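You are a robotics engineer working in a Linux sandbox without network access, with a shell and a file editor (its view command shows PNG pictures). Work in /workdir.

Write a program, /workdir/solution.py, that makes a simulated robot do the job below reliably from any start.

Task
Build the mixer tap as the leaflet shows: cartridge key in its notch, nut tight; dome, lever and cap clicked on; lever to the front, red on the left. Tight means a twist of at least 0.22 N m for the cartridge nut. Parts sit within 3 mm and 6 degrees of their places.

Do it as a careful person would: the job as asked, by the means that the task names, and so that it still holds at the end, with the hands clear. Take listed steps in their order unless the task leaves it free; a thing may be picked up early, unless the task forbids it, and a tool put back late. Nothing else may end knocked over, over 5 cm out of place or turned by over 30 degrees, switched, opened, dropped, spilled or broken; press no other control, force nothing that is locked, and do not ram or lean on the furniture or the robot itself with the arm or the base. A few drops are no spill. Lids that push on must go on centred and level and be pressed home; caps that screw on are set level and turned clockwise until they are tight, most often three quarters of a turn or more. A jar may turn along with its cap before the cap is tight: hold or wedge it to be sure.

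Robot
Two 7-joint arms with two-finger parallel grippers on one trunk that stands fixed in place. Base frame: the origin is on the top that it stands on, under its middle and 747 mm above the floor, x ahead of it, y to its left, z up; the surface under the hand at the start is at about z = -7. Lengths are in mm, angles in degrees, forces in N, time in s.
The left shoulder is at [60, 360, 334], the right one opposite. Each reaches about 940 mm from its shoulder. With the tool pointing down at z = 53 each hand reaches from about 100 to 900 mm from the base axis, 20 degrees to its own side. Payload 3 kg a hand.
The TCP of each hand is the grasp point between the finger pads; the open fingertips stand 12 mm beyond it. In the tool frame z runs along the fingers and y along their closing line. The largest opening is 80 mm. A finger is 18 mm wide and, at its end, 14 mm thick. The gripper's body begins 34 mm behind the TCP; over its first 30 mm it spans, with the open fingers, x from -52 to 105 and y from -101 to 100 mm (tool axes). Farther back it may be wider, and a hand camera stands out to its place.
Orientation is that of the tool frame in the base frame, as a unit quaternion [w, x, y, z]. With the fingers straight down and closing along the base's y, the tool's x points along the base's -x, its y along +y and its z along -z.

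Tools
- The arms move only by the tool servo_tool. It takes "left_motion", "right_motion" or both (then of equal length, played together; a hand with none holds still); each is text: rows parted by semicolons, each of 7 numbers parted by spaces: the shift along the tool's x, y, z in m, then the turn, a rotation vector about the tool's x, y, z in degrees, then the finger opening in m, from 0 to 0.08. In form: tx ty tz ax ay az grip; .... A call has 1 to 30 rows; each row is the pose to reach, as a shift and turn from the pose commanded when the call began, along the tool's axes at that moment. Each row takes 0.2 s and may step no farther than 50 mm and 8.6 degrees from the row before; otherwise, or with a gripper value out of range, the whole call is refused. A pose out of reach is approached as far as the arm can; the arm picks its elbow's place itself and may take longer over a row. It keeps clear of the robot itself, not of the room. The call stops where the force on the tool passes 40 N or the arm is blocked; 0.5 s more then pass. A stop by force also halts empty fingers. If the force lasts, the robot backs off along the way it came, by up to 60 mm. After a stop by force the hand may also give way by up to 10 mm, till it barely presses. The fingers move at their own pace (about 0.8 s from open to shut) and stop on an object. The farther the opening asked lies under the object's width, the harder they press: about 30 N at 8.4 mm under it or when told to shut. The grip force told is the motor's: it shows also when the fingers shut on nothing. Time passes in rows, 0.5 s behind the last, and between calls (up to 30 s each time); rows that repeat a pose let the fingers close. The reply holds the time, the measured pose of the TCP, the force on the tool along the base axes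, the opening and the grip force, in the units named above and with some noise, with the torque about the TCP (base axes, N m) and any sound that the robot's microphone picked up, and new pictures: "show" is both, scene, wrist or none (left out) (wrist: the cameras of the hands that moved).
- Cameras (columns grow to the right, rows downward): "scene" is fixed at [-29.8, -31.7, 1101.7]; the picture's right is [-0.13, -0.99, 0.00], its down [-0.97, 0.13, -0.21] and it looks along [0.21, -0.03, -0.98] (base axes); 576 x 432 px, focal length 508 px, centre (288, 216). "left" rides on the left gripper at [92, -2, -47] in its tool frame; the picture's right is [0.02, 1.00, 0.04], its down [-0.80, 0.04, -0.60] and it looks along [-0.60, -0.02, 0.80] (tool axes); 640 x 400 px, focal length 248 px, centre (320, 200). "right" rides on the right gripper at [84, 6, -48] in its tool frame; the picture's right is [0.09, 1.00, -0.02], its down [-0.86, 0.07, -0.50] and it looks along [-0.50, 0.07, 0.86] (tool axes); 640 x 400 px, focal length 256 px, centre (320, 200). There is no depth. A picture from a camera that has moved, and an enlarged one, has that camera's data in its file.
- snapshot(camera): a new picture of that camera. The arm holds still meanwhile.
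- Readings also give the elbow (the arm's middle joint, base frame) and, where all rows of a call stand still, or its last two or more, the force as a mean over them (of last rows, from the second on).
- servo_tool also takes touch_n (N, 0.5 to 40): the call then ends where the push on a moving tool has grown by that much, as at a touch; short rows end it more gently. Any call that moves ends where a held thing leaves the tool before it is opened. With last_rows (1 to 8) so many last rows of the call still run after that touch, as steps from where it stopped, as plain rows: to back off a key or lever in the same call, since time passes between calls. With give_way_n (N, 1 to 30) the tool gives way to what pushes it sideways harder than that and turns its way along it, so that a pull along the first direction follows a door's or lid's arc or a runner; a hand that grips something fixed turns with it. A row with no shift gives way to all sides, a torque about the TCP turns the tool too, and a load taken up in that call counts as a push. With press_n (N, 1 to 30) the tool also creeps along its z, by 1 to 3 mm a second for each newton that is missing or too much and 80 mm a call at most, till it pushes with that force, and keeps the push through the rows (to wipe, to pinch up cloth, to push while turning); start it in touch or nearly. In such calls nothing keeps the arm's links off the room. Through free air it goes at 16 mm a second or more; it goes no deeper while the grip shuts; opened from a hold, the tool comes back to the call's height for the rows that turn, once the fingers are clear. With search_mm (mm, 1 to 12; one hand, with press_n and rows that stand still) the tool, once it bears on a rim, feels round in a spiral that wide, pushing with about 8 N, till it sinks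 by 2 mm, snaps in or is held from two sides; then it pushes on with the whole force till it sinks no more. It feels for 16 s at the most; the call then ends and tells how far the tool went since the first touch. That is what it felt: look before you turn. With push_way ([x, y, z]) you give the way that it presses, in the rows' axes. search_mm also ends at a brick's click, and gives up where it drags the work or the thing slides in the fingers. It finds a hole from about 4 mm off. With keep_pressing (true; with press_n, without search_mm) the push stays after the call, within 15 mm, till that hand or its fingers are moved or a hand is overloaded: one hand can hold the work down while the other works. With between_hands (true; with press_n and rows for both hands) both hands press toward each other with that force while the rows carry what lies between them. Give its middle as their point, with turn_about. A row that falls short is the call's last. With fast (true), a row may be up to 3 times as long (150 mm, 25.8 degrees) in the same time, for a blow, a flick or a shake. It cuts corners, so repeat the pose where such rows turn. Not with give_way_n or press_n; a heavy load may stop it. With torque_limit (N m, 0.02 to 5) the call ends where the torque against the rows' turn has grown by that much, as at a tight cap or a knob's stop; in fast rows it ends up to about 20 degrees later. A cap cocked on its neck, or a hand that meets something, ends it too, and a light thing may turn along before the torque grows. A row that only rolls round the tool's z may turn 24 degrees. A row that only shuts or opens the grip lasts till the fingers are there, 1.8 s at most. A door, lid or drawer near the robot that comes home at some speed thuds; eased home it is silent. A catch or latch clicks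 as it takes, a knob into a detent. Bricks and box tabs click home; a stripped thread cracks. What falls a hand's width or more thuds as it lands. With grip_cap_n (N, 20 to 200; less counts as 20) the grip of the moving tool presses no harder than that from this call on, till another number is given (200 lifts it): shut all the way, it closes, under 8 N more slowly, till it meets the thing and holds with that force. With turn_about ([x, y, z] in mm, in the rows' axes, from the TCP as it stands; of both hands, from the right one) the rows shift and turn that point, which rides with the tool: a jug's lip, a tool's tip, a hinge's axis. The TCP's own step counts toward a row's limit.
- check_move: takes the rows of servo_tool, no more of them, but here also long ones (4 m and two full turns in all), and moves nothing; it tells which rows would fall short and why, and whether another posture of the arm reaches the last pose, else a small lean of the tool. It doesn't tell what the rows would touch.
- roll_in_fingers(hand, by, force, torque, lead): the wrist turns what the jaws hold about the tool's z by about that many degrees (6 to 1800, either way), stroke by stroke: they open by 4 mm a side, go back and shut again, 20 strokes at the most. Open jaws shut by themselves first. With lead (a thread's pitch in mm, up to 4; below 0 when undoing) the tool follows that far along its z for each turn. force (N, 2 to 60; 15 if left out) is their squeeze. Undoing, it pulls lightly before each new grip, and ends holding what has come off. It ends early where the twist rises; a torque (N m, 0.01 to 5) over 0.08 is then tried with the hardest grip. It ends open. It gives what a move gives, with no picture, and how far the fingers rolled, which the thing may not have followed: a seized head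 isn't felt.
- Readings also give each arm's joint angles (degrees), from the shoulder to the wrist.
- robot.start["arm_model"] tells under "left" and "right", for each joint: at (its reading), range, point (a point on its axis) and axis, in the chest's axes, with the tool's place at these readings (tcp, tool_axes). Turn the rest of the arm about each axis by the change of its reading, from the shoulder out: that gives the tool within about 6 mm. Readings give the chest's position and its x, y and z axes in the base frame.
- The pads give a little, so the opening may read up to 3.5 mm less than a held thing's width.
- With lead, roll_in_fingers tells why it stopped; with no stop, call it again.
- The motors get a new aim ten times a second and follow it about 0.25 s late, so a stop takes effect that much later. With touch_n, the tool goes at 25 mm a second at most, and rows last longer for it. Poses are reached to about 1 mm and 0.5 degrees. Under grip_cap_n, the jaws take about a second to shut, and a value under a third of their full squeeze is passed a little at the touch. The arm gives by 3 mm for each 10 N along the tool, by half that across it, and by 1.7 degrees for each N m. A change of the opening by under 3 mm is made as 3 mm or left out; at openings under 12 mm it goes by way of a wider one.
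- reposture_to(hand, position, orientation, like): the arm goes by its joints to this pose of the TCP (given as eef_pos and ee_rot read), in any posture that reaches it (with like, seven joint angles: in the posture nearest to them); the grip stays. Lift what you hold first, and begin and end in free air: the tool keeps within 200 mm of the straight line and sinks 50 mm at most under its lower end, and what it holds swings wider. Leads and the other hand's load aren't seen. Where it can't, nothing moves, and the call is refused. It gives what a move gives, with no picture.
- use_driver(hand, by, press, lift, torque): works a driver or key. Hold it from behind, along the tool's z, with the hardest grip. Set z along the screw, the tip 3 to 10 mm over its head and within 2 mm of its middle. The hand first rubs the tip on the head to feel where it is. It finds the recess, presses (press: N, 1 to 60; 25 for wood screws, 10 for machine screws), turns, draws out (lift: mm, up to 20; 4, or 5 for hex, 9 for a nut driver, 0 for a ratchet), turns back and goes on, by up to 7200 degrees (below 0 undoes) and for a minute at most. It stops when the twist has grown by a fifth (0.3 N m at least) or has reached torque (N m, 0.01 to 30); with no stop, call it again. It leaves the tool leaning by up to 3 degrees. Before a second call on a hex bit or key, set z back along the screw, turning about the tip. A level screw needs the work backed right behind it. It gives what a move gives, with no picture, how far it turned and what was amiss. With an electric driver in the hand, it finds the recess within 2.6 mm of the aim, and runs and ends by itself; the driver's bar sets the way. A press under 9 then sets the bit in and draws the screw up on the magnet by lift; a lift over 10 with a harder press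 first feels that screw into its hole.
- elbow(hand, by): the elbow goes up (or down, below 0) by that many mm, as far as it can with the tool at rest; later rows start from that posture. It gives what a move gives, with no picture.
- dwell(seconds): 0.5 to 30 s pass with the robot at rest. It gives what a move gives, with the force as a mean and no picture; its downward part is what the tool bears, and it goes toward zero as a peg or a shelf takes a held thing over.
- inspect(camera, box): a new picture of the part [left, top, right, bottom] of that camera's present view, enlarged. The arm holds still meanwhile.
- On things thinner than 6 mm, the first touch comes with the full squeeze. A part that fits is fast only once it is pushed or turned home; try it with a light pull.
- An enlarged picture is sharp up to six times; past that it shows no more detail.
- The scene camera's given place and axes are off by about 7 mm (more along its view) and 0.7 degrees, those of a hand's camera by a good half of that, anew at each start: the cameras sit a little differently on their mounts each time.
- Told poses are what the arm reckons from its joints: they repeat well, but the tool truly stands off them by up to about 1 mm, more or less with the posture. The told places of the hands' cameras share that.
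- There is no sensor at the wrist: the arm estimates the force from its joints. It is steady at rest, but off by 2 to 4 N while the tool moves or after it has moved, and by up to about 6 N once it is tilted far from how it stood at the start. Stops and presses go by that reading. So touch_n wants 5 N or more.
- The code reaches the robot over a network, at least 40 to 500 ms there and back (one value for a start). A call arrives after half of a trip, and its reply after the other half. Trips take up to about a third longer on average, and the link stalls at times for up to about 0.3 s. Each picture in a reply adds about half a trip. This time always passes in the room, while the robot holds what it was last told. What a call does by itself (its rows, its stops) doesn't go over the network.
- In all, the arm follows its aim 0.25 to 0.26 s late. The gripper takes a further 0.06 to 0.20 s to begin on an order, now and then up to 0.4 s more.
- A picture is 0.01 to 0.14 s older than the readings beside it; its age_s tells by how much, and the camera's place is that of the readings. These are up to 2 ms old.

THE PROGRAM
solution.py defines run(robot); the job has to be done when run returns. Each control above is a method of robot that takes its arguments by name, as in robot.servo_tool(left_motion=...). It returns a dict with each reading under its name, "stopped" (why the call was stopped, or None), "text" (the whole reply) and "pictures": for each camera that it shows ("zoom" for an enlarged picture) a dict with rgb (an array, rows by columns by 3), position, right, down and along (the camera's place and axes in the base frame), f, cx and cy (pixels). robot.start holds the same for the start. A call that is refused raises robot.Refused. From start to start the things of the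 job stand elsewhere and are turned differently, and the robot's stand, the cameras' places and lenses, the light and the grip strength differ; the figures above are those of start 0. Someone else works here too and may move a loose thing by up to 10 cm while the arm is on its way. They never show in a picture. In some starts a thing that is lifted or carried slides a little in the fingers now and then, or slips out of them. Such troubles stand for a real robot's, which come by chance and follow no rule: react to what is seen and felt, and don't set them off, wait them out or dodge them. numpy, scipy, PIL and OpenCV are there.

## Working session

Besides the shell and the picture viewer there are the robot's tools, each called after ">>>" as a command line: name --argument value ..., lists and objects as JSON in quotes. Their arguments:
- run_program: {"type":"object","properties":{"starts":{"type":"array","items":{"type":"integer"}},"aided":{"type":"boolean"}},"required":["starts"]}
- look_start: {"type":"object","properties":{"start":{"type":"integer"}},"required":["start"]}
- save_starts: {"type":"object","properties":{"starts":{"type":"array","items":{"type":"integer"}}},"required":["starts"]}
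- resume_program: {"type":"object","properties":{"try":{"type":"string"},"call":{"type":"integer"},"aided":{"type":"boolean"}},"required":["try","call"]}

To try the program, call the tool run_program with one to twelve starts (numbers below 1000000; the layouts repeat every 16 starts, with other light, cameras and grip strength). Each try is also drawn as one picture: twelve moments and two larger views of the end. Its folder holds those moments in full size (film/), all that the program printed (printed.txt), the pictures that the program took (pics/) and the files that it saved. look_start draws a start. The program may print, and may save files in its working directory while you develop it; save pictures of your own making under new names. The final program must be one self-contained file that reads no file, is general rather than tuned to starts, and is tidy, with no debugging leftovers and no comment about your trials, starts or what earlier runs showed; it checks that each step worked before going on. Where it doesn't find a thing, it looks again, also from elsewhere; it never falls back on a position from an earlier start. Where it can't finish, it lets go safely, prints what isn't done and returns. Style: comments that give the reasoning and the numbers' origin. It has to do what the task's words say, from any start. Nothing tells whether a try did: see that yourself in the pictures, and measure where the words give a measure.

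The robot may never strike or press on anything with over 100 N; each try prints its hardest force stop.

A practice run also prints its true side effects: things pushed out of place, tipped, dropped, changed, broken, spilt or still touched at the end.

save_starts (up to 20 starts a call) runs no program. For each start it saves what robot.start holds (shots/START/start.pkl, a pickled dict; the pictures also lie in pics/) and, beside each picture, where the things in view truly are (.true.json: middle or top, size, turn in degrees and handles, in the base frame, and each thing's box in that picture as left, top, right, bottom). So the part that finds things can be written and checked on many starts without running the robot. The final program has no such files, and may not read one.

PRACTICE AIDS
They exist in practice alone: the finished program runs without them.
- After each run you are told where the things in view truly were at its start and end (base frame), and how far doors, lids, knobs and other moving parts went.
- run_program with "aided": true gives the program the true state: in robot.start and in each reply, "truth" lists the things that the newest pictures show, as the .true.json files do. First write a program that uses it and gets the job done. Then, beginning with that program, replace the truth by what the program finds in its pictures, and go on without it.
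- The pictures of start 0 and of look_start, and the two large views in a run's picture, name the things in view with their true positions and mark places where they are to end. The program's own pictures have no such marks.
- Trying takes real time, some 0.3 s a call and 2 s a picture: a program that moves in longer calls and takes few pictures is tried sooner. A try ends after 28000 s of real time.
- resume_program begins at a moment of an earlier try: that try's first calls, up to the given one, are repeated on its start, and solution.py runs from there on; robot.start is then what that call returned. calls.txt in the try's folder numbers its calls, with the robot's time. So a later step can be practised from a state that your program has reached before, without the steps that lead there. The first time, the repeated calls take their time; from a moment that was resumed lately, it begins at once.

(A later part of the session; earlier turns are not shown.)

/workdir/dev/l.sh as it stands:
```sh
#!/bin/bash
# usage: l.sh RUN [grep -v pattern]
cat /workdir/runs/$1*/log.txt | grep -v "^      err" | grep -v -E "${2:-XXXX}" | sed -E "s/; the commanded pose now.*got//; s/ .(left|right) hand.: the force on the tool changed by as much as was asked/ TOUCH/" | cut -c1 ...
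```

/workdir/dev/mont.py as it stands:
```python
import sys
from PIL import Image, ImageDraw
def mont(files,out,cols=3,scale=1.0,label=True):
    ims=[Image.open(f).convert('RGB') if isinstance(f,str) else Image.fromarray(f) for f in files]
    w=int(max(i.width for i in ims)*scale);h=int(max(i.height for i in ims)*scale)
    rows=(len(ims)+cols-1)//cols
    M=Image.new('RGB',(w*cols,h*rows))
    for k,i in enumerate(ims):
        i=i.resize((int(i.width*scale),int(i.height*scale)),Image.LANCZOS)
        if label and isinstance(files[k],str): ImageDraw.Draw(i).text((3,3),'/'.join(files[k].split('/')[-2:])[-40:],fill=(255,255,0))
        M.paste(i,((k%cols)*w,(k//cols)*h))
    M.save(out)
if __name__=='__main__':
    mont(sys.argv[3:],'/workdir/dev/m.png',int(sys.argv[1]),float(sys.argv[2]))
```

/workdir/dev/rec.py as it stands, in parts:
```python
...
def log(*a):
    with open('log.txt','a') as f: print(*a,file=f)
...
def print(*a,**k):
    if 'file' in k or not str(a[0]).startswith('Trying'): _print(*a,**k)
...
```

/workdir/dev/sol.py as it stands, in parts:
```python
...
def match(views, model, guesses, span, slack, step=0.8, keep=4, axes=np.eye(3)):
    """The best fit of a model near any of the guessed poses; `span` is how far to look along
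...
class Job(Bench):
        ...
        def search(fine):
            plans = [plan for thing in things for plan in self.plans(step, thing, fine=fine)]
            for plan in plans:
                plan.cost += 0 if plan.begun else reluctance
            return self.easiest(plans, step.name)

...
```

```bash
cd /workdir && grep -v "   view" runs/039_start116/log.txt | grep -B2 -A3 reposture | sed -E "s/\{'hand.*\}//" | cut -c1-130 | head -50; ls runs/039_start116; cat runs/039_start116/printed.txt | tail -5
```

```text
 #53 s r 16  [360.0,55.7,136.3] w79.8 F[-1,1,-1] T[0.05,0.0,0.26] q[83,14,-28,135,13,33,-154] 
      err [ 0.1  -0.35 -0.1 ] [ 0.13 -0.09 -0.11]
 #54 reposture_to r 1  [359.7,56.2,136.2] w79.8 F[-1,0,0] T[0.17,-0.07,0.26] q[67,13,-12,135,5,32,-148] 
 #55 reposture_to r 1  [359.5,56.2,136.0] w79.8 F[0,-1,0] T[0.22,0.11,0.16] q[57,13,-2,135,1,32,-145] 
 #57 check_move r 15   every row is in reach
 #58 check_move r 15   every row is in reach
 #59 s r 17  [359.9,55.8,136.7] w79.8 F[-2,0,-1] T[0.02,-0.03,0.26] q[66,13,-12,135,5,32,-49] 
--
 #182 s r 18  [361.3,56.0,122.6] w47.3 F[-2,0,-1] T[0.2,0.03,0.28] q[-13,37,66,131,-51,45,87] 
      err [ 0.52 -0.09 -0.15] [-0.13  0.21  0.11]
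 #183 reposture_to r 1  [361.1,56.1,122.8] w47.3 F[-2,0,-1] T[0.08,-0.08,0.12] q[-4,28,56,132,-38,38,79] 
 #184 reposture_to r 1  [361.8,56.2,123.1] w47.3 F[-2,0,0] T[0.24,-0.14,0.1] q[5,22,48,133,-29,35,73] 
 #185 reposture_to r 1  [361.6,55.6,122.9] w47.3 F[-2,0,-1] T[0.03,-0.17,0.12] q[18,18,34,134,-19,33,66] 
 #186 reposture_to r 1  [361.9,55.8,122.7] w47.3 F[-1,0,-1] T[0.12,0.02,0.24] q[28,16,24,134,-12,32,61] 
 #187 reposture_to r 1  [362.0,56.0,122.6] w47.3 F[-1,1,-1] T[0.14,0.0,0.2] q[40,15,14,134,-7,31,57] 
 #188 reposture_to r 1  [361.8,55.6,122.7] w47.3 F[-1,1,0] T[0.01,-0.05,0.22] q[48,15,6,134,-2,31,54] 
HOLD ring v26 [ 0.3 -0.   0.7] [-0.  -0.1  0. ] 0.84 w 47.3
 #190 s r 3 {'touch_n': 8} [361.2,56.5,113.4] w47.3 F[-1,1,0] T[-0.03,0.0,0.22] q[48,16,5,134,-3,30,55] 
      err [ 0.13  0.4  -0.06] [-0.11  0.13  0.11]
--
 #218 s l 16  [359.4,56.7,154.5] w20.6 F[-1,-1,-2] T[0.15,-0.15,-0.04] q[10,-2,36,151,2,30,-158] 
      err [-0.58  0.19  0.11] [-0.04 -0.13  0.37]
 #219 reposture_to l 1  [359.4,56.7,154.3] w20.6 F[-1,-1,-2] T[0.29,-0.11,-0.02] q[10,-2,36,151,2,30,-159] 
 #220 reposture_to l 1  [359.4,56.7,154.3] w20.6 F[-1,-1,-2] T[0.28,-0.11,-0.01] q[10,-2,36,151,2,30,-159] 
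 #221 reposture_to l 1  [359.4,56.7,154.3] w20.6 F[-1,-1,-2] T[0.28,-0.1,-0.01] q[10,-2,36,151,2,30,-159] 
 #222 reposture_to l 1  [359.4,56.7,154.3] w20.6 F[-1,-1,-2] T[0.28,-0.1,-0.01] q[10,-2,36,151,2,30,-159] 
 #223 reposture_to l 1  [359.4,56.7,154.3] w20.6 F[-1,-1,-2] T[0.28,-0.1,-0.01] q[10,-2,36,151,2,30,-159] 
 #224 reposture_to l 1  [359.4,56.7,154.3] w20.6 F[-1,-1,-2] T[0.27,-0.1,-0.01] q[10,-2,36,151,2,30,-159] 
 #225 reposture_to l 1  [359.4,56.7,154.3] w20.6 F[-1,-1,-2] T[0.27,-0.1,-0.01] q[10,-2,36,151,2,30,-159] 
 #226 reposture_to l 1  [359.4,56.7,154.3] w20.6 F[-1,-1,-2] T[0.27,-0.09,-0.01] q[10,-2,36,151,2,30,-159] 
HOLD cartridge v29 [ 0.6 -0.1  0.4] [-0.3 -0.  -0.2] 0.78 w 20.6
 #228 s l 3 {'touch_n': 8} [359.3,56.4,144.6] w20.6 F[-1,-1,1] T[0.19,-0.03,0.07] q[10,0,35,152,0,28,-157] 
      err [-0.05 -0.3  -0.21] [-0.31  0.03  0.01]
--
 #235 s l 5  [360.5,57.0,152.2] w80.0 F[0,0,-2] T[0.16,-0.01,-0.03] q[10,-1,36,151,1,30,-158] 
      err [ 0.28  0.7  -0.14] [ 0.45 -0.09  0.  ]
 #236 reposture_to l 1  [360.1,56.5,152.2] w80.0 F[0,0,-4] T[0.11,0.05,-0.05] q[10,-1,36,151,2,30,-159] 
 #237 reposture_to l 1  [360.2,56.5,152.2] w80.0 F[0,0,-4] T[0.1,0.05,-0.05] q[10,-1,36,151,2,30,-159] 
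 #238 reposture_to l 1  [360.2,56.5,152.2] w80.0 F[0,0,-4] T[0.11,0.05,-0.05] q[10,-1,36,151,2,30,-159] 
 #239 reposture_to l 1  [360.2,56.5,152.2] w80.0 F[0,0,-4] T[0.1,0.05,-0.05] q[10,-1,36,151,2,30,-159] 
 #240 reposture_to l 1  [360.2,56.5,152.2] w80.0 F[0,0,-4] T[0.1,0.04,-0.05] q[10,-1,36,151,2,30,-159] 
 #241 reposture_to l 1  [360.2,56.5,152.2] w80.0 F[0,0,-4] T[0.1,0.05,-0.05] q[10,-1,36,151,2,30,-159] 
 #242 reposture_to l 1  [360.2,56.5,152.2] w80.0 F[0,0,-4] T[0.11,0.06,-0.05] q[10,-1,36,151,2,30,-159] 
 #243 reposture_to l 1  [360.2,56.5,152.2] w80.0 F[0,0,-4] T[0.1,0.06,-0.04] q[10,-1,36,151,2,30,-159] 
GAUGE cartridge v30 [ 0.2 -0.3  1.2] l0.7 y0.0 0.85
STATE 4 call 244
 #245 check_move l 20   every row is in reach
--
 #247 s l 19  [200.2,734.9,399.4] w80.0 F[-4,0,-3] T[0.1,-0.38,-0.02] q[-76,-29,6,137,3,71,-2] 
      err [ 0.2 -0.1 -0.6] [ 0.16 -0.03  0.05]
calls.txt
film
film.png
log.txt
pics
printed.txt
solution.py
state_0.pkl
state_1.pkl
state_2.pkl
state_3.pkl
state_4.pkl
state_5.pkl
state_6.pkl
state_7.pkl
state_8.pkl
state_r.pkl
v
The tap is built.
```

```bash
cd /workdir && cat > dev/t_rep.py <<'E'
import glob,re,sys
for f in sorted(glob.glob('/workdir/runs/%s_start*/log.txt'%sys.argv[1])):
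    last={};out=[]
    for l in open(f):
        m=re.match(r' #\d+ (\w+) ([lr]) .* q\[([-\d,]+)\]',l)
        if m:
            q=eval(m.group(3))
            if m.group(1)=='reposture_to' and '735' not in l:
                p=last[m.group(2)];s='(%d,%d>%d|%d)'%(p[1],p[2],q[2],p[6])
                if not out or out[-1]!=s: out.append(s)
            last[m.group(2)]=q
    print(f[14:27],' '.join(out))
E
python3 dev/t_rep.py 039; W=190 dev/l.sh 039_start112 "   view|FIND|reposture" | sed -E "s/ F\[.*\] q/ q/" | awk '/SETDOWN lever/{p=1} p' | head -20;  W=150 dev/l.sh 039_start112 "^ #|   view|FIND" | head -70
```

```text
039_start11/l (13,-39>-20|-156) (11,-27>-12|48) (13,25>13|47) (12,13>4|43) (-73,-70>-4|-92) (-73,-71>-4|-93) (-42,-44>-34|26) (-35,-34>-23|18) (43,111>-7|-116) (-72,-68>-5|-114) (-42,-43>-34|25) (-35,-34>-23|18) (-31,-23>-11|11) (33,52>42|50) (27,42>30|42) (23,30>17|36) (21,17>6|31) (-75,-71>-8|-82) (9,33>19|-1) (8,19>6|-4) (-14,59>46|-141) (-11,46>37|-135) (-9,37>20|-132) (12,-54>-40|-44) (9,-40>-27|-36) (8,-27>-17|-31) (7,-17>-5|-28)
039_start112/ (26,27>16|-132) (24,16>7|-138) (27,-28>-15|42) (24,-15>-6|48) (-10,-15>-1|-142) (53,66>59|-87) (45,59>51|-93) (38,51>41|-99) (33,41>31|-106) (29,31>19|-112) (27,19>8|-117) (-30,20>7|21) (32,48>38|-116) (22,14>7|-132) (24,-31>-21|38) (22,-21>-12|43) (21,-12>-1|46) (-78,-87>1|22) (-46,-47>-38|29) (-38,-38>-27|21) (-32,-27>-14|14) (-30,-14>-5|7)
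039_start113/ (-55,-52>-47|37) (-46,-47>-38|29) (-38,-38>-28|21) (-33,-28>-16|14) (-30,-16>-5|8) (22,28>16|-98) (20,16>6|-103) (47,74>68|-79) (38,68>59|-85) (30,59>49|-92) (24,49>36|-98) (19,36>24|-104) (17,24>12|-108) (16,12>4|-112)
039_start116/ (14,-28>-12|-154) (13,-12>-2|-148) (37,66>56|87) (28,56>48|79) (22,48>34|73) (18,34>24|66) (16,24>14|61) (-2,36>36|-158) (-2,36>36|-159) (-1,36>36|-158) (-1,36>36|-159)
SETDOWN lever [449.7 159.1 18.4|y-134.9 l0.1]
 #730 s r 3  [449.9,160.2,47.9] w51.4 q[164,-94,-103,109,-107,61,24] 
 #731 s r 6  [449.7,160.1,93.6] w51.4 q[164,-86,-101,111,-100,60,25] 
 #732 s r 4  [450.2,159.7,243.8] w51.4 q[161,-78,-87,112,-86,69,22] 
 #734 check_move l 27   left hand would fall short: row 23, 24, 25, 26, 27 (row 23: the arm would meet the other arm; short by 5.0 mm and 1.0 degrees; no clear posture reaches the last pose 
 #735 check_move l 27   left hand would fall short: row 23, 24, 25, 26, 27 (row 23: the arm would meet the other arm; short by 11.0 mm and 2.0 degrees; no clear posture reaches the last pose
 #736 check_move l 27   left hand would fall short: row 24, 25, 26, 27 (row 24: the arm would meet the other arm; short by 22.0 mm and 3.0 degrees; no clear posture reaches the last pose fro
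 #737 check_move l 27   left hand would fall short: row 23, 24, 25, 26, 27 (row 23: the arm would meet the other arm; short by 11.0 mm and 1.0 degrees; no clear posture reaches the last pose
 #738 check_move l 27   left hand would fall short: row 23, 24, 25, 26, 27 (row 23: the arm would meet the other arm; short by 11.0 mm and 2.0 degrees; no clear posture reaches the last pose
 #739 check_move l 27   left hand would fall short: row 23, 24, 25, 26, 27 (row 23: the arm would meet the other arm; short by 8.0 mm and 1.0 degrees; no clear posture reaches the last pose 
 #740 s l 15  [413.7,459.5,401.7] w14.2 q[16,-26,-29,129,-5,91,25] 
 #741 s l 14  [401.7,282.0,404.5] w14.2 q[59,-30,-46,128,-1,98,39] left hand out of reach, approached as far as the arm can: row 9 (row 9: the arm would meet the
TROUBLE the left hand was held up (stopped in row 9 (left hand): the force on the tool passed its limit at 50 N (the readings are from after the stop) (hand on the other arm))
 #742 check_move l 10   every row is in reach
 #743 s l 12  [382.6,336.1,384.9] w14.2 q[61,-30,-49,128,-11,106,22] stops so far: 1, the hardest at 50 N
 #744 check_move r 23   every row is in reach
 #745 s r 13  [420.4,-127.9,387.9] w14.2 q[40,-14,-7,123,1,85,5] stops so far: 1, the hardest at 50 N
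 #746 s r 13  [373.2,-338.1,397.4] w14.2 q[27,-22,-21,128,-2,107,9] stops so far: 1, the hardest at 50 N
 #757 check_move r 21   every row is in reach
 #758 s r 12  [355.3,-564.4,399.6] w14.2 q[9,-32,-36,131,-13,92,18] stops so far: 1, the hardest at 50 N
TAP 0.938 [ 283.07 -181.91   84.16  283.53 -181.69   84.16  283.4  -181.52   84.16] [283.4 -181.7 84.1|y1.1 l0.0] back -1.7 0.75
TAP 0.938 [ 282.77 -182.27   83.9   282.81 -182.1    83.9   282.67 -182.19   83.9 ] [282.8 -182.2 83.9|y0.3 l0.0] back -1.7 0.89
STATE 0 call 65
LOCATE ring v15 [132.5 87.3 16.1|y-0.0 l0.0] -> [132.3 86.2 17.2|y-0.0 l0.4] 0.96 True
PLAN right 25 [132.4 86.2 26.2|y13.3 l20.4] rel [0.0 0.0 9.0|y13.3 l20.0] 
HOLD ring v16 [-0.2 -0.2  0.4] [ 0.  -0.3  0.1] 0.88 w 47.0
LOWER ring True [-0.2 -0.2 -4.2] H -2.6 
LOWER ring True [-0.2  0.1  0.2] H -31.8 
GAUGE ring v17 [-0.  -0.1 -0.1] l0.1 y-0.0 0.78
STATE r call 93
REFUSED cartridge nut 23
LOCATE nut v18 [87.2 -243.4 10.1|y-0.0 l0.0] -> [87.7 -243.6 10.3|y-0.0 l0.2] 0.93 True
PLAN right 185 [90.4 -234.5 10.5|y73.3 l50.0] rel [2.7 9.1 0.2|y73.3 l50.0] ASIDE
HOLD nut v19 [ 2.  -0.2  5.3] [  0.3 -33.5   1.1] 0.57 w 42.6
TROUBLE the right hand was held up (stopped in row 5 TOUCH)
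REFUSED upper glide ring 1
REFUSED red and blue cap 2
LOCATE cap v22 [223.2 -200.7 5.7|y-94.5 l0.0] -> [223.0 -200.5 5.6|y-91.3 l0.3] 0.89 True
PLAN left 109 [217.7 -198.9 11.7|y-16.7 l9.7] rel [-1.5 -5.3 6.0|y74.6 l10.0] 
HOLD cap v23 [ 0.9 -0.   0.1] [0.1 0.2 0.1] 0.89 w 15.4
SETDOWN cap [370.0 280.4 5.2|y135.0 l0.3]
STATE 1 call 265
LOCATE spout v24 [205.7 -92.6 29.1|y5.3 l13.2] -> [206.5 -92.9 30.8|y4.5 l12.9] 0.79 True
PLAN left 12 [204.6 -92.6 22.4|y-176.0 l12.9] rel [0.0 0.0 -8.6|y-180.0 l0.0] 
TROUBLE the left hand was held up (stopped in row 3 (left hand): the held thing left the tool)
LOCATE spout v27 [210.7 -96.8 26.8|y7.5 l13.1] -> [211.0 -96.3 31.0|y7.8 l12.7] 0.79 True
PLAN left 19 [209.3 -96.6 23.6|y7.8 l2.7] rel [0.0 0.0 -7.6|y0.0 l10.0] 
HOLD spout v28 [-0.1  0.1  0.3] [ 0.  -0.1 -0. ] 0.93 w 48.3
LOWER spout True [ 0.4 -0.3 -4.2] H 27.1 
LOWER spout True [ 0.2 -0.4 -0. ] H -17.6 
GAUGE spout v29 [-0.4  0.   1.2] l0.8 y0.0 0.8
STATE 2 call 335
REFUSED upper glide ring 2
LOCATE ring v30 [142.5 163.2 14.8|y-0.0 l0.0] -> [142.6 161.1 17.0|y-0.0 l0.2] 0.95 True
PLAN right 25 [142.7 161.1 26.0|y28.3 l20.2] rel [0.0 0.0 9.0|y28.4 l20.0] 
HOLD ring v31 [0.2 0.2 0.4] [0.1 0.1 0.2] 0.9 w 46.7
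LOWER ring True [ 0.5  0.4 -4.1] H -2.4 
LOWER ring True [ 0.4  0.3 -0.8] H -12.2 
GAUGE ring v32 [-0.5  0.3  0.2] l2.1 y-0.0 0.78
STATE 3 call 375
LOCATE cartridge v35 [396.9 -410.4 26.0|y170.7 l0.0] -> [397.6 -410.7 25.5|y171.1 l0.2] 0.88 True
PLAN right 52 [397.7 -410.7 40.0|y28.3 l9.8] rel [0.0 0.0 14.4|y-142.8 l10.0] 
TROUBLE the cartridge slipped
LOCATE cartridge v38 [395.1 -410.9 25.2|y176.8 l0.0] -> [396.3 -412.0 25.2|y172.0 l0.1] 0.9 True
PLAN right 60 [396.4 -412.0 39.6|y-1.7 l9.9] rel [0.0 0.0 14.4|y-173.6 l10.0] 
HOLD cartridge v39 [0.2 0.5 4. ] [-0.1  0.4  1.2] 0.86 w 20.2
HOLD cartridge v40 [ 0.1 -0.  -0. ] [ 0.  -0.1  0.5] 0.87 w 20.2
LOWER cartridge True [-0.3 -0.4 -4.9] H 24.3 
LOWER cartridge True [ 1.   0.5 -0.2] H 2.8 
GAUGE cartridge v41 [0.1 0.3 0.7] l2.2 y109.2 0.92
TROUBLE the cartridge does not sit on the tap as it should
GAUGE cartridge v42 [0.1 0.4 0.8] l2.4 y92.5 0.9
LOCATE cartridge v43 [282.9 -181.8 87.5|y92.8 l2.4] -> [283.6 -181.1 87.8|y78.3 l2.4] 0.97 True
PLAN left 0 [284.2 -180.9 101.2|y-16.6 l2.4] rel [0.0 0.0 13.4|y-94.9 l0.0] 
HOLD cartridge v44 [ 0.4 -0.4  0.4] [ 0.1 -1.1  0. ] 0.86 w 20.0
LOWER cartridge True [ 0.2  0.3 -4.5] H 25.0 
JIGGLE cartridge 0.8 H 13.2 [ 0.13 -0.84]
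JIGGLE cartridge 1.4 H 11.6 [ 0.23 -0.94]
JIGGLE cartridge 2.0 H 11.2 [ 0.13 -1.24]
LOWER cartridge False [ 0.4 -1.1  7.7] H 11.5 
HOLD cartridge v45 [ 1.5  0.  -1.4] [0.  0.4 0. ] 0.85 w 20.3
LOWER cartridge True [ 0.2  0.1 -6.3] H 23.0 
JIGGLE cartridge 0.8 H 12.7 [ 0.15 -0.35]
JIGGLE cartridge 1.4 H 12.4 [-0.05 -0.65]
JIGGLE cartridge 2.0 H 12.5 [-0.15 -0.65]
LOWER cartridge False [-0.  -0.9  8.8] H 12.6 
HOLD cartridge v46 [0.9 0.  0.1] [ 0.1 -0.2  0. ] 0.83 w 20.3
LOWER cartridge True [-0.3  0.2 -7.4] H 21.9 
JIGGLE cartridge 0.8 H 12.5 [-0.05  0.19]
JIGGLE cartridge 1.4 H 12.3 [-0.15 -0.21]
```

```bash
cd /workdir && cat dev/vs.py | head -20; python3 dev/vs.py 0.75 039_112:41 039_112:42 039_112:43 039_112:19; W=150 dev/l.sh 039_start112 "^ #|   view|FIND" | sed -n '71,120p'; grep "#733\|#73[0-2]" runs/039_start112/log.txt | cut -c1-420
```

```text
# usage: vs.py scale run:n ...
import sys;sys.path.insert(0,'/workdir/dev')
import glob,pickle,cv2
from mont import mont
sc=float(sys.argv[1]);ims=[]
for a in sys.argv[2:]:
    run,n=a.split(':');f=glob.glob(f'/workdir/runs/{run.replace("_","_start")}/v/{int(n):03d}_*')[0];im=pickle.load(open(f,'rb'))[0]['rgb'].copy()
    if im.shape[1]>640: im=cv2.resize(im,(640,400),interpolation=cv2.INTER_AREA)
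    cv2.putText(im,a+f.split('/')[-1][3:-4],(3,22),0,.8,(255,255,0),2);ims.append(im)
mont(ims,'/workdir/dev/m.png',min(len(ims),int(1300/(640*sc))),sc)
JIGGLE cartridge 2.0 H 12.2 [-0.15 -0.51]
LOWER cartridge False [ 0.2 -0.4  8.4] H 12.2 
TROUBLE the cartridge does not go on
HOLD cartridge v47 [1.1 0.  1.7] [0.1 0.3 0. ] 0.9 w 20.3
SETDOWN cartridge [329.6 -0.4 25.9|y-0.3 l0.3]
LOCATE cartridge v50 [330.6 -0.6 25.2|y-86.7 l0.0] -> [329.8 -1.0 25.7|y-86.1 l0.2] 0.87 True
PLAN left 0 [329.8 -1.0 39.1|y-166.7 l0.2] rel [0.0 0.0 13.4|y-80.5 l0.0] 
HOLD cartridge v51 [ 0.8  0.2 -0.1] [-0.1 -0.1  0. ] 0.81 w 20.3
LOWER cartridge True [-0.6  0.1 -4.3] H 25.2 
LOWER cartridge True [ 0.3 -0.2  0.6] H 3.9 
GAUGE cartridge v52 [ 0.5 -0.2  0.9] l1.9 y0.5 0.91
STATE 4 call 576
LOCATE nut v53 [411.4 84.3 10.1|y-0.0 l0.0] -> [409.9 84.1 10.3|y0.0 l0.1] 0.85 True
PLAN left 0 [409.9 84.1 9.2|y-46.7 l0.1] rel [0.0 0.0 -1.1|y-46.7 l0.0] 
HOLD nut v54 [-0.1 -0.   0.3] [-0.1  0.  -0. ] 0.77 w 42.9
LOWER nut True [ 0.   0.5 -4.3] H 11.2 
LOWER nut True [ 0.   0.5 -1.3] H 11.2 
GAUGE nut v55 [0.1 0.4 3.4] l0.5 y0.0 0.82
SCREW True
GAUGE nut v56 [ 0.4 -0.1  0.1] l0.2 y0.0 0.81
CENTRED left 13
STATE 5 call 632
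LOCATE stop v57 [121.1 15.5 16.1|y0.0 l0.0] -> [121.7 15.2 19.5|y0.0 l0.3] 0.88 True
PLAN left 37 [121.8 15.1 27.0|y-166.7 l20.2] rel [0.0 0.0 7.5|y-166.7 l20.0] 
HOLD stop v58 [ 1.1  0.1 -0. ] [-0.2  0.3  0.3] 0.93 w 29.4
LOWER stop True [ 0.7  0.4 -4.2] H 15.2 
LOWER stop True [ 0.8  0.3 -0.1] H 14.8 
GAUGE stop v59 [ 0.1 -0.4  0.2] l0.3 y-0.0 0.88
STATE 6 call 657
LOCATE dome v60 [400.9 -115.7 19.1|y-16.3 l0.0] -> [400.6 -117.3 19.0|y-16.3 l0.1] 0.66 True
PLAN left 12 [400.6 -117.3 12.7|y-1.7 l0.1] rel [0.0 0.0 -6.3|y14.7 l0.0] 
HOLD dome v61 [ 0.3  0.2 -0.1] [ 0.  -0.1  0. ] 0.68 w 48.6
LOWER dome True [ 0.2 -0.2 -4.1] H 26.0 
LOWER dome True [ 0.2 -0.7  0.3] H 18.8 
GAUGE dome v62 [ 0.2 -0.4  1.7] l0.1 y-0.0 0.85
PRESS True
GAUGE dome v63 [ 0.1 -0.1  0.3] l0.2 y0.0 0.83
STATE 7 call 695
LOCATE lever v64 [235.0 -546.6 21.7|y-104.8 l0.0] -> [236.2 -548.1 18.8|y-103.7 l0.8] 0.6 True
PLAN right 122 [236.2 -548.0 11.8|y103.3 l20.6] rel [0.0 0.0 -7.0|y-153.0 l20.0] ASIDE
TROUBLE the right hand was held up (out of reach)
HOLD lever v65 [ 0.5 -0.   0.2] [-0.3  0.4  0.8] 0.7 w 42.2
SETDOWN lever [449.7 159.1 18.4|y-134.9 l0.1]
TROUBLE the left hand was held up (stopped in row 9 (left hand): the force on the tool passed its limit at 50 N (the readings are from after the stop)
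LOCATE lever v68 [451.3 160.3 19.0|y-134.1 l0.0] -> [450.5 159.2 18.9|y-134.3 l0.3] 0.67 True
LOCATE lever v69 [450.5 159.2 18.9|y-134.3 l0.3] -> [450.5 159.5 19.3|y-134.3 l0.4] 0.69 True
PLAN left 0 [450.5 159.5 10.6|y-151.7 l0.4] rel [0.0 0.0 -8.6|y-17.3 l0.0] 
HOLD lever v70 [0.6 0.1 0.2] [-0.1  0.4  0. ] 0.69 w 41.9
LOWER lever True [ 0.4 -0.  -4.5] H 51.3 
LOWER lever True [ 0.7 -0.   0.2] H 47.9 
 #730 s r 3  [449.9,160.2,47.9] w51.4 F[0,-1,-2] T[0.33,0.06,0.04] q[164,-94,-103,109,-107,61,24] 
 #731 s r 6  [449.7,160.1,93.6] w51.4 F[2,0,-2] T[0.25,0.27,0.06] q[164,-86,-101,111,-100,60,25] 
 #732 s r 4  [450.2,159.7,243.8] w51.4 F[0,0,-4] T[0.45,-0.23,-0.2] q[161,-78,-87,112,-86,69,22] 
 #733 reposture_to r 1 {'hand': 'right', 'position': [450.2, 159.7, 400.0], 'orientation': [5.477461152348437e-17, -0.44699332716534235, 0.8945372912683166, 2.7370447367663105e-17], 'like': [53.10188391607034, -29.0, 0.0, 137.0, 0.0, 71.0, 0.0]} [450.0,159.4,399.4] w51.4 F[1,-1,-1] T[0.19,0.19,0.18] q[52,16,1,87,0,77,0] 
```

View /workdir/dev/m.png

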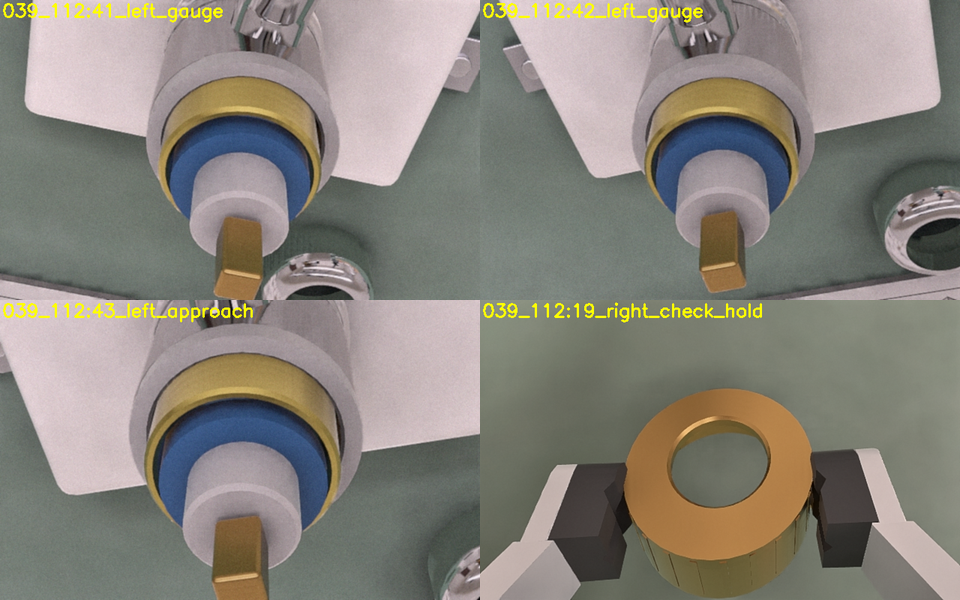

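```bash
cd /workdir && W=190 dev/l.sh 039_start112 "   view|FIND" | sed -E "s/ T\[.*\] q/ q/; s/\{'hand.*//" | awk '/^PLAN right 185/{p=1} p' | head -24; echo ...;  W=230 dev/l.sh 039_start112 "   view|FIND" | sed -E "s/ T\[.*\] q/ q/; s/\{'hand.*//" | awk '/^PLAN right 122/{p=1} p' | head -22
```

```text
PLAN right 185 [90.4 -234.5 10.5|y73.3 l50.0] rel [2.7 9.1 0.2|y73.3 l50.0] ASIDE
 #182 s r 3  [89.9,-234.2,70.7] w53.0 F[0,1,-1] q[33,6,40,169,-3,57,4] 
 #183 s r 9 {'touch_n': 8} [90.5,-234.6,29.4] w53.0 F[1,0,0] q[35,19,32,166,-16,49,14] 
 #184 s r 7 {'touch_n': 8} [90.6,-234.7,9.9] w53.0 F[1,-1,-1] q[37,24,28,165,-21,47,17] 
 #185 s r 3  [90.5,-234.7,10.0] w42.6 F[0,0,-1] q[37,24,28,165,-21,47,17] 
 #186 s r 5  [90.2,-234.9,30.4] w42.6 F[-1,-2,0] q[35,19,32,167,-16,49,14] 
 #187 check_move r 24   every row is in reach
 #188 check_move r 23   every row is in reach
 #189 s r 14  [202.9,-54.5,94.6] w42.6 F[0,-2,0] q[41,19,40,143,-47,74,-9] 
 #190 s r 13  [405.8,88.7,90.0] w42.6 F[-1,1,2] q[42,45,27,97,-54,88,-25] 
 #191 s r 8 {'touch_n': 10} [405.9,88.9,54.8] w42.6 F[1,0,0] q[43,49,26,96,-56,87,-23] 
HOLD nut v19 [ 2.  -0.2  5.3] [  0.3 -33.5   1.1] 0.57 w 42.6
 #193 s r 5 {'touch_n': 8} [402.6,92.7,38.7] w42.6 F[1,-2,2] q[62,70,14,70,-62,116,-29] stopped in row 5 TOUCH
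TROUBLE the right hand was held up (stopped in row 5 TOUCH)
 #194 s r 3  [402.8,92.7,38.8] w42.6 F[1,-2,2] q[62,70,14,70,-62,116,-29] 
 #195 s r 3  [402.8,92.6,38.9] w52.5 F[1,-1,2] q[61,69,14,70,-62,116,-29] 
 #196 s r 4  [403.3,92.4,70.2] w52.5 F[3,-2,2] q[61,65,14,74,-61,117,-29] 
 #197 s r 3  [403.4,92.5,70.5] w52.5 F[3,-2,2] q[61,65,14,74,-62,117,-29] 
 #198 s r 6  [403.6,91.8,115.0] w52.5 F[1,-1,1] q[60,59,15,78,-61,118,-31] 
 #199 check_move r 27   every row is in reach
 #200 s r 14  [380.4,-112.0,262.5] w52.5 F[1,0,1] q[46,22,15,117,-45,118,-25] 
 #201 s r 14  [380.2,-227.5,348.1] w52.5 F[0,-2,-3] q[26,-12,1,129,-8,99,-14] 
 #202 s r 13  [420.7,-301.8,398.4] w52.5 F[-1,0,-1] q[14,-35,-4,142,-2,73,11] 
 #203 check_move l 21   every row is in reach
...
PLAN right 122 [236.2 -548.0 11.8|y103.3 l20.6] rel [0.0 0.0 -7.0|y-153.0 l20.0] ASIDE
 #708 s r 3  [235.5,-546.5,75.2] w52.0 F[0,1,-3] q[26,-37,-97,166,-50,45,-122] 
 #709 s r 8 {'touch_n': 8} [236.3,-547.8,38.7] w52.0 F[0,1,-2] q[40,-36,-113,163,-54,38,-121] 
 #710 s r 9 {'touch_n': 8} [236.3,-548.0,12.0] w52.0 F[1,0,-3] q[49,-39,-124,161,-61,36,-117] 
 #711 s r 3  [236.3,-547.9,12.1] w42.2 F[1,0,-2] q[49,-39,-124,161,-61,36,-117] 
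 #712 s r 6  [236.1,-547.7,32.3] w42.2 F[1,0,-4] q[42,-37,-116,163,-56,38,-120] 
 #713 check_move r 21   every row is in reach
 #714 check_move r 20   every row is in reach
 #715 s r 17  [329.9,-427.6,97.5] w42.2 F[1,1,-5] q[58,-38,-92,162,-44,50,-128] 
 #716 s r 17  [330.6,-77.5,107.7] w42.2 F[0,-3,-6] q[133,-28,-102,157,-18,22,-86] 
 #717 s r 17  [451.4,160.2,92.3] w42.2 F[-1,1,-4] q[164,-99,-94,104,-89,71,-30] 
 #718 s r 7 {'touch_n': 10} [449.9,158.2,62.6] w42.2 F[1,0,-5] q[164,-99,-97,104,-90,68,-31] right hand out of reach, approached as far as the arm can: row 7 (row 7: joint 1, 2 at its end (1 is at the shoulder); 
 #719 s r 7  [450.6,160.1,92.3] w42.2 F[0,0,-5] q[164,-98,-94,104,-89,71,-30] 
TROUBLE the right hand was held up (out of reach)
 #720 s r 3  [450.8,160.0,92.2] w42.2 F[0,0,-5] q[164,-98,-94,104,-89,71,-30] 
 #721 check_move r 15   every row is in reach
 #722 check_move r 14   every row is in reach
 #723 s r 16  [450.4,160.1,90.5] w42.2 F[2,0,-5] q[164,-87,-101,111,-100,60,25] 
 #724 s r 7 {'touch_n': 10} [449.9,160.2,57.4] w42.2 F[-1,-1,-4] q[164,-93,-102,110,-105,61,26] 
HOLD lever v65 [ 0.5 -0.   0.2] [-0.3  0.4  0.8] 0.7 w 42.2
 #726 s r 4 {'touch_n': 8} [450.2,160.2,43.0] w42.2 F[0,-1,-2] q[164,-95,-102,109,-107,62,25] 
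 #727 s r 15 {'touch_n': 6} [449.9,159.5,12.1] w42.2 F[1,0,-2] q[164,-98,-104,107,-111,60,24] stopped in row 15 TOUCH
```

```bash
cd /workdir && W=300 dev/l.sh 039_start11/ "   view|FIND|would fall" | sed -E "s/ F\[.*\] q/ q/; s/\{'hand.*\}//; s/hand out of reach, approached as far as the arm can/OOR/" | awk '/^STATE 4/{p=1} p' | grep -B5 -A0 "^TROUBLE\|^PLAN" | cut -c1-200 | head -42
```

```text
cat: '/workdir/runs/039_start11/*/log.txt': No such file or directory
```

```bash
cd /workdir && sed -i 's#cat /workdir/runs/$1\*/log.txt#cat /workdir/runs/$1/log.txt#' dev/l.sh; W=400 dev/l.sh 039_start11 "   view|FIND|would fall" | sed -E "s/ F\[.*\] q/ q/; s/\{'hand.*\}//; s/hand out of reach, approached as far as the arm can/OOR/" | awk '/^STATE 4/{p=1} p' | grep -B5 -A0 "^TROUBLE\|^PLAN" | cut -c1-200 | head -44
```

```text
 #219 s l 17  [420.0,427.9,291.4] w80.0 q[32,-43,-45,156,-28,57,-37] 
 #220 s l 17  [419.8,138.0,213.5] w80.0 q[93,-23,-67,149,-13,43,-88] 
 #221 s l 17  [236.3,-50.3,143.4] w80.0 q[164,-35,-103,138,-30,50,-112] 
 #222 s l 16  [202.0,-64.3,134.2] w80.0 q[164,-85,-92,132,-70,86,-92] left OOR: row 3 (row 3: joint 1 at its end (1 is at the shoulder); short by 9.0 mm and 2.0 degrees)
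 #223 s l 11  [200.5,-63.7,134.1] w80.0 q[164,-88,-91,132,-72,88,-91] left OOR: row 1 (row 1: joint 1 at its end (1 is at the shoulder); short by 26.0 mm and 6.0 degrees)
TROUBLE the left hand was held up (out of reach)
--
 #266 s l 17  [419.8,427.8,290.0] w80.0 q[45,-55,-56,154,-42,64,-26] 
 #267 s l 17  [420.2,138.9,210.8] w80.0 q[106,-44,-80,146,-41,53,-68] 
 #268 s l 17  [236.1,-48.4,139.4] w80.0 q[160,-52,-99,137,-47,59,-100] 
 #269 s l 16  [199.8,-63.3,129.0] w80.0 q[164,-88,-92,132,-72,87,-92] left OOR: row 3 (row 3: joint 1 at its end (1 is at the shoulder); short by 8.0 mm and 2.0 degrees)
 #270 s l 11  [199.2,-63.6,129.1] w80.0 q[164,-91,-91,132,-74,90,-91] left OOR: row 1 (row 1: joint 1 at its end (1 is at the shoulder); short by 25.0 mm and 6.0 degrees)
TROUBLE the left hand was held up (out of reach)
--
 #307 check_move l 24   every row is in reach
 #308 s l 18  [420.0,431.2,291.5] w79.6 q[16,-34,-29,155,-15,55,-58] 
 #309 s l 18  [298.2,-13.1,161.8] w79.6 q[74,2,-17,144,7,41,-151] 
 #310 s l 18  [41.8,-93.2,95.1] w79.6 q[24,36,65,136,-47,50,-151] left OOR: row 16 (row 16: the arm would meet the robot's body; short by 20.0 mm and 5.0 degrees)
 #311 s l 18  [299.6,-14.3,161.7] w79.6 q[-32,40,86,140,-45,54,-114] 
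TROUBLE the left hand was held up (out of reach)
--
 #338 check_move l 24   every row is in reach
 #339 s l 18  [419.8,432.6,291.6] w79.6 q[46,-52,-55,152,-41,68,-37] 
 #340 s l 18  [298.6,-12.2,160.7] w79.6 q[148,-43,-94,140,-48,56,-111] 
 #341 s l 18  [210.4,-60.4,134.8] w79.6 q[164,-82,-91,135,-76,87,-112] left OOR: row 5 (row 5: joint 1 at its end (1 is at the shoulder); short by 14.0 mm and 4.0 degrees)
 #342 s l 12  [208.9,-60.2,135.0] w79.6 q[164,-82,-91,136,-77,86,-112] left OOR: row 1 (row 1: joint 1 at its end (1 is at the shoulder); short by 27.0 mm and 7.0 degrees)
TROUBLE the left hand was held up (out of reach)
--
 #418 s l 19  [413.5,577.1,331.5] w80.0 q[26,-42,-52,144,-34,65,-5] 
 #419 s l 19  [419.6,249.3,239.2] w80.0 q[69,-41,-59,157,-34,48,-48] 
 #420 s l 19  [288.1,-23.7,151.4] w80.0 q[150,-37,-99,142,-33,45,-92] 
 #421 s l 19  [188.5,-72.8,122.8] w80.0 q[164,-96,-91,133,-78,90,-79] left OOR: row 7 (row 7: joint 1, 2 at its end (1 is at the shoulder); short by 5.0 mm and 1.0 degrees)
 #422 s l 12  [187.1,-72.0,122.9] w80.0 q[164,-99,-90,133,-79,92,-79] left OOR: row 1 (row 1: joint 1, 2 at its end (1 is at the shoulder); short by 27.0 mm and 6.0 degrees)
TROUBLE the left hand was held up (out of reach)
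--
 #472 s l 19  [313.4,-11.0,158.2] w79.6 q[67,6,-14,138,15,50,27] 
 #473 s l 19  [24.9,-103.8,91.9] w79.6 q[87,18,3,134,21,44,32] 
 #474 s l 5 {'touch_n': 10} [24.7,-104.5,71.7] w79.6 q[89,20,2,134,23,42,30] 
LOCATE nut v41 [19.6 -99.1 11.9|y0.2 l0.4] -> [19.3 -99.0 12.2|y0.2 l0.4] 0.93 True
 #476 check_move l 9   every row is in reach
PLAN left 79 [24.4 -103.6 12.0|y-41.7 l20.4] rel [5.1 -4.6 -0.1|y-41.9 l20.0] 
--
 #529 s r 17  [379.0,-216.6,227.8] w80.0 q[17,-26,8,162,5,44,0] 
 #530 s r 17  [378.5,58.7,168.0] w80.0 q[30,11,22,132,-7,38,9] 
```

```bash
cd /workdir && cat > dev/t_fb.py <<'E'
import glob,re,sys,collections
piv=collections.defaultdict(list)
for f in sorted(glob.glob('/workdir/runs/%s_start*/log.txt'%sys.argv[1])):
    L=[l for l in open(f) if not l.startswith(('      err','   view'))];tilt=None
    for i,l in enumerate(L):
        if re.match(r' #\d+ s ',l) and all('fall short' in x for x in L[i-6:i]) and i>6 and L[i-1].split()[2]==l.split()[2]:
            nxt=''.join(L[i:i+4]);print(f[14:27],l.split()[0],re.search(r'\(row \d+: ([^;(]*)',L[i-1]).group(1),'FAIL' if 'out of reach' in nxt or 'TROUBLE' in nxt else 'ok')
        m=re.match(r'PLAN.*rel \[(\S+) (\S+) .* l([\d.]+)\]',l)
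        if m: tilt=round(float(m.group(3))/5)*5,abs(float(m.group(1)))+abs(float(m.group(2)))>1
        m=re.match(r'HOLD (\w+) v\d+ \[.*\] \[(.*)\]',l)
        if m and tilt: piv[tilt].append('%s%.0f'%(m.group(1)[:3],float(m.group(2).split()[1])) if abs(float(m.group(2).split()[1]))>3 else '.');tilt=None
for k in sorted(piv): print(k,piv[k].count('.'),[x for x in piv[k] if x!='.'])
E
python3 dev/t_fb.py '03[2-9]'
```

```text
034_start2/lo #158 joint 5, 6 at its end  FAIL
034_start2/lo #166 joint 5, 6 at its end  FAIL
034_start2/lo #174 joint 5, 6 at its end  FAIL
034_start2/lo #182 joint 5, 6 at its end  FAIL
034_start2/lo #190 joint 5, 6 at its end  FAIL
034_start2/lo #198 joint 5, 6 at its end  FAIL
034_start2/lo #206 joint 5, 6 at its end  FAIL
034_start2/lo #214 joint 5, 6 at its end  FAIL
034_start2/lo #222 joint 5, 6 at its end  FAIL
034_start2/lo #230 joint 5, 6 at its end  FAIL
039_start112/ #740 the arm would meet the other arm FAIL
(0, False) 180 ['dom10', 'lev25', 'cap4', 'cap3']
(0, True) 6 []
(10, False) 12 []
(10, True) 8 []
(20, False) 19 []
(20, True) 10 []
(30, False) 3 []
(30, True) 4 ['dom-6']
(40, True) 1 []
(50, False) 1 []
(50, True) 1 ['nut-34']
```

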